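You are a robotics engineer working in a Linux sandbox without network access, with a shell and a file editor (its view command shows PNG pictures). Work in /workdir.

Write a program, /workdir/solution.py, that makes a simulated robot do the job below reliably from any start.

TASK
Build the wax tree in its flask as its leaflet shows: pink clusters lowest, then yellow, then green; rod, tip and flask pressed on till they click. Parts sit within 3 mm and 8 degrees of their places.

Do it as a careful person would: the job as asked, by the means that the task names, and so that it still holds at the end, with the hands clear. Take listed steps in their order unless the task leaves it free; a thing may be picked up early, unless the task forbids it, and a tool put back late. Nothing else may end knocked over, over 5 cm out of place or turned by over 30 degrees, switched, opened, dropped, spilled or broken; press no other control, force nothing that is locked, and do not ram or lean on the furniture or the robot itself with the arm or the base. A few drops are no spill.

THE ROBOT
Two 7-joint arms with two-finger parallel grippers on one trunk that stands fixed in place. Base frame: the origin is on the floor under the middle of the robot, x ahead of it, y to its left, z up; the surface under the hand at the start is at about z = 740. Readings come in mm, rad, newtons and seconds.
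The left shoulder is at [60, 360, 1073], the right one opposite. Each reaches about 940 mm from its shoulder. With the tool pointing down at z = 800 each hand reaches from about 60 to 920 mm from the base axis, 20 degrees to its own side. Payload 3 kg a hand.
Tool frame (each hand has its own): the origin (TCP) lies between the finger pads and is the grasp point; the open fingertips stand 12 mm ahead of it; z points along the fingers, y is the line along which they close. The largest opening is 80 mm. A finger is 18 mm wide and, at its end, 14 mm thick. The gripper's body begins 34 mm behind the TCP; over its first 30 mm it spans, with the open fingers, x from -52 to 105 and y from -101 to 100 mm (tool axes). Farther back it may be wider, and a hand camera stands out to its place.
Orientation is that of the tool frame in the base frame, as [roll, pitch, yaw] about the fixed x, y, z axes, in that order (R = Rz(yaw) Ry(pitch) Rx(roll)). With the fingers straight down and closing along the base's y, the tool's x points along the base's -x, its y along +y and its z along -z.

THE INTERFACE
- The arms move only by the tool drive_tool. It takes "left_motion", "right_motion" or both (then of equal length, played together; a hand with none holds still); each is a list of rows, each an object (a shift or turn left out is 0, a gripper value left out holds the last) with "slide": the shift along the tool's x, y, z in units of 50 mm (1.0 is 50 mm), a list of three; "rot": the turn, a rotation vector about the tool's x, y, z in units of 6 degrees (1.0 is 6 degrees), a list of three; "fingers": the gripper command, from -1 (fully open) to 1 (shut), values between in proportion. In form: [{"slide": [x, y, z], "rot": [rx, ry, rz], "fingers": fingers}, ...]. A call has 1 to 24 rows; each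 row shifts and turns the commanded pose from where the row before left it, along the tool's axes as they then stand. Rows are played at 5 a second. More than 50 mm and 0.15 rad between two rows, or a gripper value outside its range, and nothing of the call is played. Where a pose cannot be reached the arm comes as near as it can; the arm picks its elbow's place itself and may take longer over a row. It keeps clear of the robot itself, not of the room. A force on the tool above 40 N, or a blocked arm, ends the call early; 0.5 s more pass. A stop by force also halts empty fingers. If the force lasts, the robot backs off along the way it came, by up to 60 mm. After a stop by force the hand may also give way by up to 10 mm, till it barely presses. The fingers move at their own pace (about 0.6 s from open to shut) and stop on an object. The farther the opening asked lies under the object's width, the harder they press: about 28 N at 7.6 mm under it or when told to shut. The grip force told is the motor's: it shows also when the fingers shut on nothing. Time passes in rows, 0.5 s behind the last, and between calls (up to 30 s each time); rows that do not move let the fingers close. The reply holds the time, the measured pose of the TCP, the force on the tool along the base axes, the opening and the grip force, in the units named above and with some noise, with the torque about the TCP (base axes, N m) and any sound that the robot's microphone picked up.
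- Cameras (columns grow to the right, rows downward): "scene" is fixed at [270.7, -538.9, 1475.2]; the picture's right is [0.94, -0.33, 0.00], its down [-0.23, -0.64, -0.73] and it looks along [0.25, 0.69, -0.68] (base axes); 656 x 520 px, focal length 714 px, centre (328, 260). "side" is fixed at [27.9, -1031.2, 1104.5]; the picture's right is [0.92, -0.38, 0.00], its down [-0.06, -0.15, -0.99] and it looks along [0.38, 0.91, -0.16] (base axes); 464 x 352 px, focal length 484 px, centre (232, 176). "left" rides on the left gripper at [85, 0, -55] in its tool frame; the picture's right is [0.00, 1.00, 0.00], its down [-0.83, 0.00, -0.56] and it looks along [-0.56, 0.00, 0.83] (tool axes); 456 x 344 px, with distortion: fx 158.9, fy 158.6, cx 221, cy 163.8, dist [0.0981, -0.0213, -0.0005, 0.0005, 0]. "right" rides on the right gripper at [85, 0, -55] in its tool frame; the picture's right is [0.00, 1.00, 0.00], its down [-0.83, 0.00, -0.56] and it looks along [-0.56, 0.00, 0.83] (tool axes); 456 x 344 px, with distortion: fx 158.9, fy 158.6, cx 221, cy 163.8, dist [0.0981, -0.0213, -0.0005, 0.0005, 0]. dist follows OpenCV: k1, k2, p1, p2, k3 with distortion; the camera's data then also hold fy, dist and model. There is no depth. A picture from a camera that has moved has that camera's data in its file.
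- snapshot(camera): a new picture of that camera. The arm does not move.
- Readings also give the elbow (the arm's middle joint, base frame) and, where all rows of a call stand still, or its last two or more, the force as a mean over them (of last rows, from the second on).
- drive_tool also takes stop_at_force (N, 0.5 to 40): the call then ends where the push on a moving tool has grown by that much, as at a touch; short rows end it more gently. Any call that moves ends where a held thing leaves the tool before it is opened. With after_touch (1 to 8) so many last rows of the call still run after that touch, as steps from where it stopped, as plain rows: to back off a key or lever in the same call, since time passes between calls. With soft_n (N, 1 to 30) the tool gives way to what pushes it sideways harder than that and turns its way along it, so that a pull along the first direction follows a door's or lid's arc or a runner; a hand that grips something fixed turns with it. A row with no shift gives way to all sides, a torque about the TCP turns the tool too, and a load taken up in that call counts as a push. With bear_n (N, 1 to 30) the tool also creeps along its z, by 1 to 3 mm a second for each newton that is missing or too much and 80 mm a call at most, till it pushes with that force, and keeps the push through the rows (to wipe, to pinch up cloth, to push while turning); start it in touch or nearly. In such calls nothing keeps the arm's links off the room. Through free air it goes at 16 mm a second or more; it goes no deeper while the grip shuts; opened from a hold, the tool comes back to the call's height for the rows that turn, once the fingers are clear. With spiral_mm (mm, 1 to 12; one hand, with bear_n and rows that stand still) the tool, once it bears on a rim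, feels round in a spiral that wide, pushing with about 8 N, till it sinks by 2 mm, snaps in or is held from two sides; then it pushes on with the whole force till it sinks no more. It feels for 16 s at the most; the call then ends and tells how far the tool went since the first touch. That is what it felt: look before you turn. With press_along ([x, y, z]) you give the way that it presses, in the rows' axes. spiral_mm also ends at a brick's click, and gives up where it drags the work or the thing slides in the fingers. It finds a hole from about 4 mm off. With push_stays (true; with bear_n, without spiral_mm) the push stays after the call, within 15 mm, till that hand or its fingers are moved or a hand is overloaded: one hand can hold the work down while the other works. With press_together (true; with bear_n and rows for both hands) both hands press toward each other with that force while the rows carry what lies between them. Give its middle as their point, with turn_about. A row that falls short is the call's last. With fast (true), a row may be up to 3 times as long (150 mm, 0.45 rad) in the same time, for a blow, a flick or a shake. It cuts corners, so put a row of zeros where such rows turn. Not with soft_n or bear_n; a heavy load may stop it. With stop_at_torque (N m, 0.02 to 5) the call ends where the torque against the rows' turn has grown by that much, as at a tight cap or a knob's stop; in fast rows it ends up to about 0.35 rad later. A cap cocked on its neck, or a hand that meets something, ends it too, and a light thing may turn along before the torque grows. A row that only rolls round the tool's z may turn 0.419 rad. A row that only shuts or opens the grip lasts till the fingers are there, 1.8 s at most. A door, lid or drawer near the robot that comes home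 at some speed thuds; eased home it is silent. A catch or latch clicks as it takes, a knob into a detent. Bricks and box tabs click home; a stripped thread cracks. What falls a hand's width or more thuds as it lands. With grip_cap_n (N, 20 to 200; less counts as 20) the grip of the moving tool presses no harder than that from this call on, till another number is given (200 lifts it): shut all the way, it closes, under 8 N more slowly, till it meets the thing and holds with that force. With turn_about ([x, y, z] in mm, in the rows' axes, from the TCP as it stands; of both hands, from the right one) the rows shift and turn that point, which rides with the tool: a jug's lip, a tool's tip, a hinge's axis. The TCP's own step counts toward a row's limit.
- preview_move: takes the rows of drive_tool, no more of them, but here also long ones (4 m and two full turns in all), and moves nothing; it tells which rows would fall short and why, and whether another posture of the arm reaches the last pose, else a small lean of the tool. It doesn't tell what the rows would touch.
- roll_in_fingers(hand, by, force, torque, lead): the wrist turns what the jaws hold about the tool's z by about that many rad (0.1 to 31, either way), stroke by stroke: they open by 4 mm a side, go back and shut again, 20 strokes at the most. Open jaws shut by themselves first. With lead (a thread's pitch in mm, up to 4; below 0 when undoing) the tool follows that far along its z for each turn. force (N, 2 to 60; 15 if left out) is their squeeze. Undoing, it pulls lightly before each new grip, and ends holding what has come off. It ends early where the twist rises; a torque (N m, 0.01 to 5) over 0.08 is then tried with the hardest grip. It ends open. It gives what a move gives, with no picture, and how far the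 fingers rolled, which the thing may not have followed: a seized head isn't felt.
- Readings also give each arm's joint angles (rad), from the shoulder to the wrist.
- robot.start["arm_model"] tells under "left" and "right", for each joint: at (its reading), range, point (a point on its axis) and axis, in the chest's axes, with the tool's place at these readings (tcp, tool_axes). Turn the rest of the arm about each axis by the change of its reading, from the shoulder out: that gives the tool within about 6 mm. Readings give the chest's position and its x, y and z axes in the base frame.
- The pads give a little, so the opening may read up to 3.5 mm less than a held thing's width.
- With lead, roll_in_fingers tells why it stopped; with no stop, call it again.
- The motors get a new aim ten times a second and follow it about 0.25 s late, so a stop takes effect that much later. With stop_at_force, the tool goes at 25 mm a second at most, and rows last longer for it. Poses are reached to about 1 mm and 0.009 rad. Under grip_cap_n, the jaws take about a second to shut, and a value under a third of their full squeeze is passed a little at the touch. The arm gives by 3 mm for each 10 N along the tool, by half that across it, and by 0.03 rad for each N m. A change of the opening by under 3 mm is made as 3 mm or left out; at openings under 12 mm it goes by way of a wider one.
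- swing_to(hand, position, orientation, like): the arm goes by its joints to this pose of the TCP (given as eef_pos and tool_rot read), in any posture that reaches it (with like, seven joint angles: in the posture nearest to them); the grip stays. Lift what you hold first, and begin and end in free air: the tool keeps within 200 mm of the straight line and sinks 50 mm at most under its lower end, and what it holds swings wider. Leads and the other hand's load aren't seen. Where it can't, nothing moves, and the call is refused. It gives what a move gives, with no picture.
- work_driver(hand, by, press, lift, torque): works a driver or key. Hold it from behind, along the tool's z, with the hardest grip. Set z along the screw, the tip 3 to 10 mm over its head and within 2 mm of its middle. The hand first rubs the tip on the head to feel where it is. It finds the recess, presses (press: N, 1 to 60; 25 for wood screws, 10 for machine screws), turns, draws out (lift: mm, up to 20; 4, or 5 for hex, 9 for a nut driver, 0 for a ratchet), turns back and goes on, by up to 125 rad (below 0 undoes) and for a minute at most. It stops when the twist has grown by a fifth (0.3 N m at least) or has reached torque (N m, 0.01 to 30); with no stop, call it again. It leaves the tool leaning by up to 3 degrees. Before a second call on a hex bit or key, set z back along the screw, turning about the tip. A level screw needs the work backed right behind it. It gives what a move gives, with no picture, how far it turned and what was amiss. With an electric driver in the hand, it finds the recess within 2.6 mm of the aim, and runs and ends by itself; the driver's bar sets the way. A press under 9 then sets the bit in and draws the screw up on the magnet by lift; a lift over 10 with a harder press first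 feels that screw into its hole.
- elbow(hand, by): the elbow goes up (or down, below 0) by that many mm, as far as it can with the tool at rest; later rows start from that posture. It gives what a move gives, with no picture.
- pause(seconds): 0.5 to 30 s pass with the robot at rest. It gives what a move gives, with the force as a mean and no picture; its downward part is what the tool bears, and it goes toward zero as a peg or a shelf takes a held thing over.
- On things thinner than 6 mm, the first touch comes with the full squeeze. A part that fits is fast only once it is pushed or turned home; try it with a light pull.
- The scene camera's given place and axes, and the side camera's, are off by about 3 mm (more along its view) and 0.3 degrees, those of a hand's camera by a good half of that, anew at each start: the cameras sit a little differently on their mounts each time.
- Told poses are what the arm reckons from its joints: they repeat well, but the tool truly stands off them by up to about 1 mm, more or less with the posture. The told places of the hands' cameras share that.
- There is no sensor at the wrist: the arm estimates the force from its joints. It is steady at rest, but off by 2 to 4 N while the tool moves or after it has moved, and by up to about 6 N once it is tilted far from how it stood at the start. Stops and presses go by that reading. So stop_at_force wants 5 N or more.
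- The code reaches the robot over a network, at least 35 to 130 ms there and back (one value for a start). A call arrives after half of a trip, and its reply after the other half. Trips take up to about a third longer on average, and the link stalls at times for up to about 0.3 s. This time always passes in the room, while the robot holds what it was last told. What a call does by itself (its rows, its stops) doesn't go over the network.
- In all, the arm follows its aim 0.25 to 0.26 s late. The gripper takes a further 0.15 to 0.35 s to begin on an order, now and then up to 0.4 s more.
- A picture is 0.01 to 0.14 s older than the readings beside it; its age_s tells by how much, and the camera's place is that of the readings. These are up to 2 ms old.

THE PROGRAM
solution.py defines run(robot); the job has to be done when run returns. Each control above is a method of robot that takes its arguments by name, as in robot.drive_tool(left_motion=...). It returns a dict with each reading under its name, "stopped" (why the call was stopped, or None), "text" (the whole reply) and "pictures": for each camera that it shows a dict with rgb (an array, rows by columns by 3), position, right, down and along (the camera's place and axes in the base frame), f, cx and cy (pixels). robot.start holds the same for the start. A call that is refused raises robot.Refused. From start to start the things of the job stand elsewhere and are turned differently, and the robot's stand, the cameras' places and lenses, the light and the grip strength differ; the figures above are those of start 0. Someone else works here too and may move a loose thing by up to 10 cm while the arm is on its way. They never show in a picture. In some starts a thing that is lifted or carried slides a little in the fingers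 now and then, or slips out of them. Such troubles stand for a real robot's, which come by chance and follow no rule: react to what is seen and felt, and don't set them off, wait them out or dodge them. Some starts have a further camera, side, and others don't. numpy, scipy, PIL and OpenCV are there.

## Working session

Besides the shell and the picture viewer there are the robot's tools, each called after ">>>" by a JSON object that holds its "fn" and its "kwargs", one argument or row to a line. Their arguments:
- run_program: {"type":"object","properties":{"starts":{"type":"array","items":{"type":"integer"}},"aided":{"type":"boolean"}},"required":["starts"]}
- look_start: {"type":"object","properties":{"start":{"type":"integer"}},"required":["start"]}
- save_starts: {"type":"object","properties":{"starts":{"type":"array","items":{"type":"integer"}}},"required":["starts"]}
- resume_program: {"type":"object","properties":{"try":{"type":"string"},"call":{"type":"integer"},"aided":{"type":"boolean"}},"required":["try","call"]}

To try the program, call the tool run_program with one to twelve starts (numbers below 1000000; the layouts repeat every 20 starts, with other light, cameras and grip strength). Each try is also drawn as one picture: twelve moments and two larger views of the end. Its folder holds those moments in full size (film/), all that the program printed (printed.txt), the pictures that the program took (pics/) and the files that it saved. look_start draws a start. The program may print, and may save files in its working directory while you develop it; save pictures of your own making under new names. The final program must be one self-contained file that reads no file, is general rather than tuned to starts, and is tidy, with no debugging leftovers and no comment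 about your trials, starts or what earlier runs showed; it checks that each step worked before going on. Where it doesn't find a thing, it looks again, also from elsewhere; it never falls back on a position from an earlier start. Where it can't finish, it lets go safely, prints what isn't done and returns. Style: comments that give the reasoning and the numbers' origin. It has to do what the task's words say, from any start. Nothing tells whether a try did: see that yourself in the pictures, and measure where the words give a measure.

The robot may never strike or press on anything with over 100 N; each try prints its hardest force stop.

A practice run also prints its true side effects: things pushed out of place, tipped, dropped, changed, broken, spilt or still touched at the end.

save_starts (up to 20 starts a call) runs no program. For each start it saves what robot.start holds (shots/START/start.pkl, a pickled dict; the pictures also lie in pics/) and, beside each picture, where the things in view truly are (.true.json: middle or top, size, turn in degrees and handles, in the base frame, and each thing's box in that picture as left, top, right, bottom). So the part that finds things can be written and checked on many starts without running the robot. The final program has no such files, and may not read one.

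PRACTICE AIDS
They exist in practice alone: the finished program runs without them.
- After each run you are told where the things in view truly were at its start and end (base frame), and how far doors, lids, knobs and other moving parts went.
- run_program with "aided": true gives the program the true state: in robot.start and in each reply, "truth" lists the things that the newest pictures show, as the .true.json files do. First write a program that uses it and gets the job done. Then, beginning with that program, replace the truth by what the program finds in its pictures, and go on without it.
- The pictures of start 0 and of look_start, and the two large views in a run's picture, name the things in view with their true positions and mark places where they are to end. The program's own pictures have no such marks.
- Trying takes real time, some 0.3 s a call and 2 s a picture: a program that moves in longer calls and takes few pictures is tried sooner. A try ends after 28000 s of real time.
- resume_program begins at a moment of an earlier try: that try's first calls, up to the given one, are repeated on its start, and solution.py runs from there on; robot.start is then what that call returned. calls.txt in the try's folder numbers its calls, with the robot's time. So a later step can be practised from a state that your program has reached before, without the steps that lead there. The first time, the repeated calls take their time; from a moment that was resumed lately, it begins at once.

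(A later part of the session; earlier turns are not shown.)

>>> {"fn": "run_program", "kwargs": {
  "starts": [68,70,72,74,75,76,77,79],
  "aided": true
}}

```text
start 68: the program ran to its end; ended at 1103 s after 750 calls; force stops 0; side effects: none; picture: runs/042_start68/film.png
truly, at the start (base frame, mm): sprue base middle [511.0, -74.0, 748.0], turned -82.0 degrees; bead cluster middle [290.0, 242.0, 746.0], turned 103.0 degrees; bead cluster middle [563.0, 142.0, 746.0], turned 57.0 degrees; disc cluster middle [457.0, 246.0, 746.0], turned -36.0 degrees; disc cluster middle [544.0, 401.0, 746.0], turned -165.0 degrees; earring cluster middle [627.0, 35.0, 746.0], turned -153.0 degrees; earring cluster middle [650.0, 132.0, 746.0], turned 9.0 degrees; earring cluster middle [382.0, 222.0, 746.0], turned -128.0 degrees; earring cluster middle [576.0, 311.0, 746.0], turned -64.0 degrees; flask sleeve middle [461.0, 165.0, 757.0], turned 3.0 degrees; sprue rod middle [555.0, 20.0, 805.0], turned -90.0 degrees; wax tip middle [583.0, -113.0, 747.0], turned 41.0 degrees; casting flask middle [336.0, -111.0, 770.0], turned -162.0 degrees; hatch panel middle [540.0, -263.0, 786.0], turned 180.0 degrees; barrel panel middle [540.0, -305.0, 786.0], turned 0.0 degrees; barrel panel middle [540.0, -343.0, 786.0], turned 0.0 degrees
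truly, at the end (base frame, mm): sprue base middle [330.0, 68.0, 748.0], turned -81.0 degrees; bead cluster middle [330.0, 68.0, 776.0], turned -120.0 degrees; bead cluster middle [330.0, 68.0, 766.0], turned -30.0 degrees; disc cluster middle [330.0, 68.0, 798.0], turned -119.0 degrees; disc cluster middle [330.0, 68.0, 787.0], turned 150.0 degrees; earring cluster middle [330.0, 68.0, 832.0], turned 151.0 degrees; earring cluster middle [330.0, 68.0, 843.0], turned -120.0 degrees; earring cluster middle [330.0, 68.0, 821.0], turned 63.0 degrees; earring cluster middle [330.0, 68.0, 810.0], turned 152.0 degrees; flask sleeve middle [331.0, 68.0, 877.0], turned 1.0 degrees; sprue rod middle [330.0, 68.0, 802.0], turned -90.0 degrees; wax tip middle [330.0, 68.0, 857.0], turned 42.0 degrees; casting flask middle [330.0, 68.0, 809.0], turned 15.0 degrees; bearing bush middle [308.0, -425.0, 748.0], turned -90.0 degrees; contact ring middle [365.0, -454.0, 746.0], turned -90.0 degrees; shaft spacer middle [375.0, -398.0, 751.0], turned -90.0 degrees
slid rod 22 at 78
Step 12 (flask): the left hand stays 7 mm short of its aim.
Step 12 (flask): the left hand stays 8 mm short of its aim.
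The tree stands in its flask.
yaws [0, 0, 0, 1, 2, 3, 1, 0] tilts [0, 0, 0, 0, 0, 0, 0, 0]
rod z746 t0 d0 tip z849 t0 d0 flask z746 t180 d0 sleeve z860 t0 d1
[750 1103s] cpu 32

start 70: the program ran to its end; ended at 1227 s after 799 calls; force stops 0; side effects: none; picture: runs/042_start70/film.png
truly, at the start (base frame, mm): sprue base middle [605.0, 138.0, 748.0], turned 5.0 degrees; bead cluster middle [549.0, 221.0, 746.0], turned 110.0 degrees; bead cluster middle [451.0, 113.0, 746.0], turned -63.0 degrees; disc cluster middle [462.0, 356.0, 746.0], turned 165.0 degrees; disc cluster middle [540.0, -81.0, 746.0], turned -78.0 degrees; earring cluster middle [541.0, 44.0, 746.0], turned -155.0 degrees; earring cluster middle [338.0, 338.0, 746.0], turned 139.0 degrees; earring cluster middle [419.0, -3.0, 746.0], turned 16.0 degrees; earring cluster middle [422.0, 196.0, 746.0], turned 95.0 degrees; flask sleeve middle [514.0, -165.0, 757.0], turned 177.0 degrees; sprue rod middle [605.0, 20.0, 805.0], turned -90.0 degrees; wax tip middle [369.0, 237.0, 747.0], turned -1.0 degrees; casting flask middle [688.0, -104.0, 770.0], turned 171.0 degrees; hatch panel middle [590.0, -263.0, 786.0], turned 180.0 degrees; end plate middle [458.0, -280.0, 753.0], turned -90.0 degrees; barrel panel middle [590.0, -305.0, 786.0], turned 0.0 degrees
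truly, at the end (base frame, mm): sprue base middle [368.0, -130.0, 748.0], turned -25.0 degrees; bead cluster middle [368.0, -129.0, 776.0], turned -90.0 degrees; bead cluster middle [368.0, -129.0, 766.0], turned 0.0 degrees; disc cluster middle [368.0, -130.0, 787.0], turned -180.0 degrees; disc cluster middle [368.0, -130.0, 798.0], turned 90.0 degrees; earring cluster middle [368.0, -130.0, 821.0], turned 91.0 degrees; earring cluster middle [368.0, -130.0, 843.0], turned -89.0 degrees; earring cluster middle [368.0, -130.0, 810.0], turned 0.0 degrees; earring cluster middle [368.0, -129.0, 832.0], turned -180.0 degrees; flask sleeve middle [368.0, -130.0, 877.0], turned -109.0 degrees; sprue rod middle [368.0, -130.0, 802.0], turned -90.0 degrees; wax tip middle [368.0, -130.0, 857.0], turned -1.0 degrees; casting flask middle [368.0, -130.0, 809.0], turned 60.0 degrees; end plate middle [458.0, -280.0, 753.0], turned -90.0 degrees; hatch panel middle [590.0, -263.0, 786.0], turned 180.0 degrees; barrel panel middle [590.0, -305.0, 786.0], turned 0.0 degrees
Step 7 (green): the green is not where it should be.
spiral at 746 [367.7, -129.6, 856.7]  it sank and bears again, or is held from
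The tree stands in its flask.
yaws [0, 0, 0, 0, 0, 1, 0, 1] tilts [0, 0, 0, 0, 0, 0, 0, 0]
rod z746 t0 d0 tip z849 t0 d0 flask z746 t0 d0 sleeve z860 t0 d0
[799 1227s] cpu 31

start 72: the program ran to its end; ended at 2560 s after 1883 calls; force stops 0; side effects: none; picture: runs/042_start72/film.png
truly, at the start (base frame, mm): sprue base middle [624.0, 96.0, 748.0], turned -173.0 degrees; bead cluster middle [472.0, 226.0, 746.0], turned 40.0 degrees; bead cluster middle [511.0, 121.0, 746.0], turned 0.0 degrees; disc cluster middle [533.0, 24.0, 746.0], turned 90.0 degrees; disc cluster middle [507.0, 304.0, 746.0], turned -93.0 degrees; earring cluster middle [558.0, 250.0, 746.0], turned -106.0 degrees; earring cluster middle [623.0, 260.0, 746.0], turned -60.0 degrees; earring cluster middle [423.0, 309.0, 746.0], turned -91.0 degrees; earring cluster middle [427.0, 113.0, 746.0], turned -32.0 degrees; flask sleeve middle [441.0, -78.0, 757.0], turned -95.0 degrees; sprue rod middle [655.0, 20.0, 805.0], turned -90.0 degrees; wax tip middle [552.0, -72.0, 747.0], turned 170.0 degrees; casting flask middle [722.0, -69.0, 770.0], turned -126.0 degrees; hatch panel middle [640.0, -263.0, 786.0], turned 180.0 degrees; barrel panel middle [640.0, -305.0, 786.0], turned 0.0 degrees; barrel panel middle [640.0, -343.0, 786.0], turned 0.0 degrees
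truly, at the end (base frame, mm): sprue base middle [571.0, 170.0, 748.0], turned -173.0 degrees; bead cluster middle [571.0, 170.0, 766.0], turned 45.0 degrees; bead cluster middle [571.0, 170.0, 776.0], turned -46.0 degrees; disc cluster middle [571.0, 170.0, 798.0], turned 134.0 degrees; disc cluster middle [571.0, 170.0, 787.0], turned 44.0 degrees; earring cluster middle [571.0, 170.0, 843.0], turned -46.0 degrees; earring cluster middle [571.0, 170.0, 810.0], turned 44.0 degrees; earring cluster middle [571.0, 170.0, 821.0], turned 134.0 degrees; earring cluster middle [571.0, 170.0, 832.0], turned 45.0 degrees; flask sleeve middle [441.0, -78.0, 757.0], turned -95.0 degrees; sprue rod middle [571.0, 170.0, 802.0], turned -90.0 degrees; wax tip middle [571.0, 170.0, 857.0], turned 170.0 degrees; casting flask middle [722.0, -69.0, 770.0], turned -126.0 degrees; wax tree leaflet middle [834.0, 230.0, 873.0], turned -92.0 degrees; bearing bush middle [408.0, -425.0, 748.0], turned -90.0 degrees; contact ring middle [465.0, -454.0, 746.0], turned -90.0 degrees
Step 12 (flask): the flask is not where it should be.
Step 12 (flask): the flask is not where it should be.
Step 12 (flask): the flask is not where it should be.
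Step 12 (flask): the flask is not where it should be.
Step 12 (flask): the flask is not where it should be.
Step 12 (flask): the flask is not where it should be.
Step 12 (flask): the flask is not where it should be.
Step 12 (flask): the flask is not where it should be.
Step 12 (flask): the flask is not where it should be.
Step 12 (flask): the flask is not where it should be.
Step 12 (flask): the flask is not where it should be.
Not done: flask, sleeve; the flask could not be put in its place.
yaws [0, -1, -1, -1, -1, -1, 0, -1] tilts [0, 0, 0, 0, 0, 0, 0, 0]
rod z746 t0 d0 tip z849 t0 d0
[1883 2560s] cpu 229

start 74: the program ran to its end; ended at 1012 s after 626 calls; force stops 0; side effects: none; picture: runs/042_start74/film.png
truly, at the start (base frame, mm): sprue base middle [538.0, 123.0, 748.0], turned -154.0 degrees; bead cluster middle [605.0, -144.0, 746.0], turned 19.0 degrees; bead cluster middle [650.0, 357.0, 746.0], turned 83.0 degrees; disc cluster middle [486.0, 285.0, 746.0], turned 177.0 degrees; disc cluster middle [563.0, 326.0, 746.0], turned 109.0 degrees; earring cluster middle [436.0, 173.0, 746.0], turned 12.0 degrees; earring cluster middle [710.0, 260.0, 746.0], turned 63.0 degrees; earring cluster middle [641.0, 239.0, 746.0], turned -7.0 degrees; earring cluster middle [432.0, -32.0, 746.0], turned 78.0 degrees; flask sleeve middle [427.0, 54.0, 757.0], turned 33.0 degrees; sprue rod middle [655.0, 20.0, 805.0], turned -90.0 degrees; wax tip middle [536.0, 255.0, 747.0], turned 150.0 degrees; casting flask middle [739.0, 110.0, 770.0], turned -99.0 degrees; end plate middle [508.0, -280.0, 753.0], turned -90.0 degrees; hatch panel middle [640.0, -263.0, 786.0], turned 180.0 degrees; barrel panel middle [640.0, -305.0,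 786.0], turned 0.0 degrees
truly, at the end (base frame, mm): sprue base middle [539.0, 122.0, 748.0], turned -154.0 degrees; bead cluster middle [539.0, 122.0, 776.0], turned 75.0 degrees; bead cluster middle [539.0, 121.0, 766.0], turned -15.0 degrees; disc cluster middle [539.0, 121.0, 798.0], turned 74.0 degrees; disc cluster middle [539.0, 121.0, 787.0], turned -14.0 degrees; earring cluster middle [539.0, 122.0, 832.0], turned 165.0 degrees; earring cluster middle [539.0, 122.0, 810.0], turned 164.0 degrees; earring cluster middle [539.0, 121.0, 821.0], turned -105.0 degrees; earring cluster middle [539.0, 122.0, 843.0], turned -106.0 degrees; flask sleeve middle [539.0, 121.0, 877.0], turned 32.0 degrees; sprue rod middle [539.0, 122.0, 802.0], turned -90.0 degrees; wax tip middle [539.0, 122.0, 857.0], turned 150.0 degrees; casting flask middle [539.0, 122.0, 809.0], turned -117.0 degrees; wax tree leaflet middle [898.0, 174.0, 873.0], turned -91.0 degrees; bearing bush middle [408.0, -425.0, 748.0], turned -90.0 degrees; contact ring middle [465.0, -454.0, 746.0], turned -90.0 degrees
The tree stands in its flask.
yaws [0, 0, 1, -1, -1, 0, 0, -1] tilts [0, 0, 0, 0, 0, 0, 0, 0]
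rod z746 t0 d0 tip z850 t0 d0 flask z746 t180 d0 sleeve z860 t0 d1
[626 1012s] cpu 24

start 75: the program ran to its end; ended at 1017 s after 647 calls; force stops 0; side effects: none; picture: runs/042_start75/film.png
truly, at the start (base frame, mm): sprue base middle [403.0, 74.0, 748.0], turned -92.0 degrees; bead cluster middle [542.0, 192.0, 746.0], turned -41.0 degrees; bead cluster middle [522.0, 299.0, 746.0], turned 118.0 degrees; disc cluster middle [380.0, 217.0, 746.0], turned 177.0 degrees; disc cluster middle [543.0, -85.0, 746.0], turned 21.0 degrees; earring cluster middle [605.0, 313.0, 746.0], turned 47.0 degrees; earring cluster middle [559.0, 45.0, 746.0], turned -133.0 degrees; earring cluster middle [590.0, 405.0, 746.0], turned 21.0 degrees; earring cluster middle [727.0, 43.0, 746.0], turned -19.0 degrees; flask sleeve middle [621.0, -110.0, 757.0], turned 90.0 degrees; sprue rod middle [655.0, 20.0, 805.0], turned -90.0 degrees; wax tip middle [473.0, 389.0, 747.0], turned 179.0 degrees; casting flask middle [719.0, 249.0, 770.0], turned 143.0 degrees; hatch panel middle [640.0, -263.0, 786.0], turned 180.0 degrees; end plate middle [508.0, -280.0, 753.0], turned -90.0 degrees; barrel panel middle [640.0, -305.0, 786.0], turned 0.0 degrees
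truly, at the end (base frame, mm): sprue base middle [403.0, 74.0, 748.0], turned -91.0 degrees; bead cluster middle [403.0, 74.0, 766.0], turned 0.0 degrees; bead cluster middle [404.0, 73.0, 776.0], turned -89.0 degrees; disc cluster middle [404.0, 73.0, 787.0], turned 1.0 degrees; disc cluster middle [404.0, 73.0, 798.0], turned -89.0 degrees; earring cluster middle [403.0, 73.0, 843.0], turned 90.0 degrees; earring cluster middle [403.0, 73.0, 821.0], turned -89.0 degrees; earring cluster middle [403.0, 73.0, 810.0], turned -180.0 degrees; earring cluster middle [403.0, 73.0, 832.0], turned 180.0 degrees; flask sleeve middle [403.0, 74.0, 877.0], turned 89.0 degrees; sprue rod middle [403.0, 74.0, 802.0], turned -90.0 degrees; wax tip middle [403.0, 74.0, 857.0], turned 179.0 degrees; casting flask middle [403.0, 74.0, 809.0], turned -150.0 degrees; bearing bush middle [408.0, -425.0, 748.0], turned -90.0 degrees; contact ring middle [465.0, -454.0, 746.0], turned -90.0 degrees; end plate middle [508.0, -280.0, 753.0], turned -90.0 degrees
Step 3 (pink): the pink is not where it should be.
The tree stands in its flask.
yaws [0, 1, 1, 1, 0, 1, 0, 0] tilts [0, 0, 0, 0, 0, 0, 0, 0]
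rod z746 t0 d0 tip z849 t0 d0 flask z746 t180 d0 sleeve z860 t0 d0
[647 1016s] cpu 30

start 76: the program ran to its end; ended at 1549 s after 1043 calls; force stops 0; side effects: none; picture: runs/042_start76/film.png
truly, at the start (base frame, mm): sprue base middle [390.0, 143.0, 748.0], turned -13.0 degrees; bead cluster middle [754.0, 185.0, 746.0], turned 39.0 degrees; bead cluster middle [693.0, 352.0, 746.0], turned -30.0 degrees; disc cluster middle [526.0, 318.0, 746.0], turned 42.0 degrees; disc cluster middle [577.0, 111.0, 746.0], turned 162.0 degrees; earring cluster middle [490.0, 164.0, 746.0], turned -90.0 degrees; earring cluster middle [581.0, 222.0, 746.0], turned -73.0 degrees; earring cluster middle [500.0, 15.0, 746.0], turned -160.0 degrees; earring cluster middle [591.0, 39.0, 746.0], turned -9.0 degrees; flask sleeve middle [590.0, -47.0, 757.0], turned 167.0 degrees; sprue rod middle [655.0, 20.0, 805.0], turned -90.0 degrees; wax tip middle [655.0, -69.0, 747.0], turned 95.0 degrees; casting flask middle [740.0, -135.0, 770.0], turned 65.0 degrees; end plate middle [508.0, -280.0, 753.0], turned -90.0 degrees; hatch panel middle [640.0, -263.0, 786.0], turned 180.0 degrees; barrel panel middle [640.0, -305.0, 786.0], turned 0.0 degrees
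truly, at the end (base frame, mm): sprue base middle [390.0, 142.0, 748.0], turned -13.0 degrees; bead cluster middle [390.0, 142.0, 776.0], turned 87.0 degrees; bead cluster middle [390.0, 142.0, 766.0], turned -3.0 degrees; disc cluster middle [390.0, 142.0, 787.0], turned -3.0 degrees; disc cluster middle [390.0, 142.0, 798.0], turned -93.0 degrees; earring cluster middle [390.0, 142.0, 821.0], turned 87.0 degrees; earring cluster middle [390.0, 142.0, 810.0], turned -3.0 degrees; earring cluster middle [390.0, 142.0, 832.0], turned 177.0 degrees; earring cluster middle [390.0, 142.0, 843.0], turned 87.0 degrees; flask sleeve middle [390.0, 142.0, 877.0], turned 167.0 degrees; sprue rod middle [390.0, 142.0, 802.0], turned -91.0 degrees; wax tip middle [390.0, 142.0, 857.0], turned 89.0 degrees; casting flask middle [390.0, 142.0, 809.0], turned -132.0 degrees; bearing bush middle [408.0, -425.0, 748.0], turned -90.0 degrees; contact ring middle [465.0, -454.0, 746.0], turned -90.0 degrees; shaft spacer middle [475.0, -398.0, 751.0], turned -90.0 degrees
slid rod 16 at 58
Step 11 (tip): the tip did not go home.
Step 11 (tip): the tip did not go home.
Step 11 (tip): the tip did not go home.
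spiral at 989 [389.8, 142.1, 857.2]  it sank and bears again, or is held from
The tree stands in its flask.
yaws [0, 0, 0, 0, 0, 0, 0, 0] tilts [0, 0, 0, 0, 0, 0, 0, 0]
rod z746 t0 d0 tip z849 t0 d0 flask z746 t180 d0 sleeve z860 t0 d0
[1043 1549s] cpu 43

start 77: the program ran to its end; ended at 1286 s after 898 calls; force stops 1, the hardest at 40 N; side effects: none; picture: runs/042_start77/film.png
truly, at the start (base frame, mm): sprue base middle [347.0, 125.0, 748.0], turned 34.0 degrees; bead cluster middle [452.0, 26.0, 746.0], turned -53.0 degrees; bead cluster middle [372.0, 336.0, 746.0], turned 47.0 degrees; disc cluster middle [435.0, 162.0, 746.0], turned 70.0 degrees; disc cluster middle [638.0, 329.0, 746.0], turned -124.0 degrees; earring cluster middle [368.0, -69.0, 746.0], turned -114.0 degrees; earring cluster middle [549.0, 113.0, 746.0], turned 108.0 degrees; earring cluster middle [627.0, 81.0, 746.0], turned -15.0 degrees; earring cluster middle [527.0, 295.0, 746.0], turned 170.0 degrees; flask sleeve middle [454.0, -142.0, 757.0], turned 9.0 degrees; sprue rod middle [555.0, 20.0, 805.0], turned -90.0 degrees; wax tip middle [308.0, 241.0, 747.0], turned 17.0 degrees; casting flask middle [601.0, -122.0, 770.0], turned 168.0 degrees; hatch panel middle [540.0, -263.0, 786.0], turned 180.0 degrees; barrel panel middle [540.0, -305.0, 786.0], turned 0.0 degrees; barrel panel middle [540.0, -343.0, 786.0], turned 0.0 degrees
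truly, at the end (base frame, mm): sprue base middle [347.0, 124.0, 748.0], turned 34.0 degrees; bead cluster middle [347.0, 125.0, 766.0], turned -12.0 degrees; bead cluster middle [348.0, 124.0, 776.0], turned -103.0 degrees; disc cluster middle [347.0, 125.0, 787.0], turned 167.0 degrees; disc cluster middle [347.0, 124.0, 798.0], turned -105.0 degrees; earring cluster middle [347.0, 125.0, 821.0], turned 76.0 degrees; earring cluster middle [347.0, 124.0, 832.0], turned 169.0 degrees; earring cluster middle [347.0, 124.0, 843.0], turned 78.0 degrees; earring cluster middle [347.0, 124.0, 810.0], turned -14.0 degrees; flask sleeve middle [454.0, -142.0, 757.0], turned 9.0 degrees; sprue rod middle [347.0, 124.0, 802.0], turned -90.0 degrees; wax tip middle [308.0, 241.0, 747.0], turned 17.0 degrees; casting flask middle [601.0, -122.0, 770.0], turned 168.0 degrees; bearing bush middle [308.0, -425.0, 748.0], turned -90.0 degrees; contact ring middle [365.0, -454.0, 746.0], turned -90.0 degrees; shaft spacer middle [375.0, -398.0, 751.0], turned -90.0 degrees
Step 11 (tip): stopped in row 3 (left hand): the force on the tool changed by as much as was asked; the commanded pose now lies on
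Step 11 (tip): stopped in row 2 (left hand): the force on the tool changed by as much as was asked; the commanded pose now lies on
Step 11 (tip): stopped in row 3 (left hand): the force on the tool passed its limit at 40 N (the readings are from after the stop)
Step 11 (tip): stopped in row 3 (left hand): the force on the tool changed by as much as was asked; the commanded pose now lies on
Step 11 (tip): stopped in row 2 (left hand): the force on the tool changed by as much as was asked; the commanded pose now lies on
Step 11 (tip): stopped in row 3 (left hand): the force on the tool changed by as much as was asked; the commanded pose now lies on
Step 11 (tip): stopped in row 2 (left hand): the force on the tool changed by as much as was asked; the commanded pose now lies on
Step 11 (tip): stopped in row 2 (left hand): the force on the tool changed by as much as was asked; the commanded pose now lies on
Not done: tip, flask, sleeve; the tip could not be put in its place.
yaws [0, -1, -1, -3, -2, -2, 1, 0] tilts [0, 0, 0, 0, 0, 0, 0, 0]
rod z746 t0 d0
[898 1286s] cpu 57

start 79: the program ran to its end; ended at 1010 s after 670 calls; force stops 0; side effects: none; picture: runs/042_start79/film.png
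truly, at the start (base frame, mm): sprue base middle [643.0, 397.0, 748.0], turned 40.0 degrees; bead cluster middle [655.0, -14.0, 746.0], turned -7.0 degrees; bead cluster middle [764.0, 363.0, 746.0], turned 84.0 degrees; disc cluster middle [529.0, 375.0, 746.0], turned 83.0 degrees; disc cluster middle [774.0, 120.0, 746.0], turned -144.0 degrees; earring cluster middle [572.0, 198.0, 746.0], turned 36.0 degrees; earring cluster middle [552.0, 106.0, 746.0], turned -119.0 degrees; earring cluster middle [497.0, 208.0, 746.0], turned -173.0 degrees; earring cluster middle [651.0, 206.0, 746.0], turned -160.0 degrees; flask sleeve middle [616.0, -112.0, 757.0], turned 78.0 degrees; sprue rod middle [755.0, 20.0, 805.0], turned -90.0 degrees; wax tip middle [640.0, 95.0, 747.0], turned 78.0 degrees; casting flask middle [782.0, -112.0, 770.0], turned -19.0 degrees; hatch panel middle [740.0, -263.0, 786.0], turned 180.0 degrees; barrel panel middle [740.0, -305.0, 786.0], turned 0.0 degrees; end plate middle [608.0, -280.0, 753.0], turned -90.0 degrees
truly, at the end (base frame, mm): sprue base middle [651.0, 330.0, 748.0], turned 40.0 degrees; bead cluster middle [651.0, 331.0, 776.0], turned 90.0 degrees; bead cluster middle [651.0, 330.0, 766.0], turned 0.0 degrees; disc cluster middle [651.0, 330.0, 798.0], turned 89.0 degrees; disc cluster middle [651.0, 331.0, 787.0], turned -180.0 degrees; earring cluster middle [651.0, 330.0, 810.0], turned -1.0 degrees; earring cluster middle [651.0, 330.0, 832.0], turned 179.0 degrees; earring cluster middle [651.0, 330.0, 821.0], turned -91.0 degrees; earring cluster middle [651.0, 330.0, 843.0], turned 88.0 degrees; flask sleeve middle [652.0, 330.0, 877.0], turned 77.0 degrees; sprue rod middle [651.0, 330.0, 802.0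], turned -90.0 degrees; wax tip middle [651.0, 330.0, 857.0], turned 78.0 degrees; casting flask middle [651.0, 330.0, 809.0], turned 45.0 degrees; wax tree leaflet middle [998.0, 123.0, 873.0], turned -94.0 degrees; bearing bush middle [508.0, -425.0, 748.0], turned -90.0 degrees
Step 13 (sleeve): the sleeve is not where it should be.
The tree stands in its flask.
yaws [0, 0, 0, -1, -1, -1, -1, -2] tilts [0, 0, 0, 0, 0, 0, 0, 0]
rod z746 t0 d0 tip z849 t0 d0 flask z746 t180 d0 sleeve z860 t0 d1
[670 1010s] cpu 26
```

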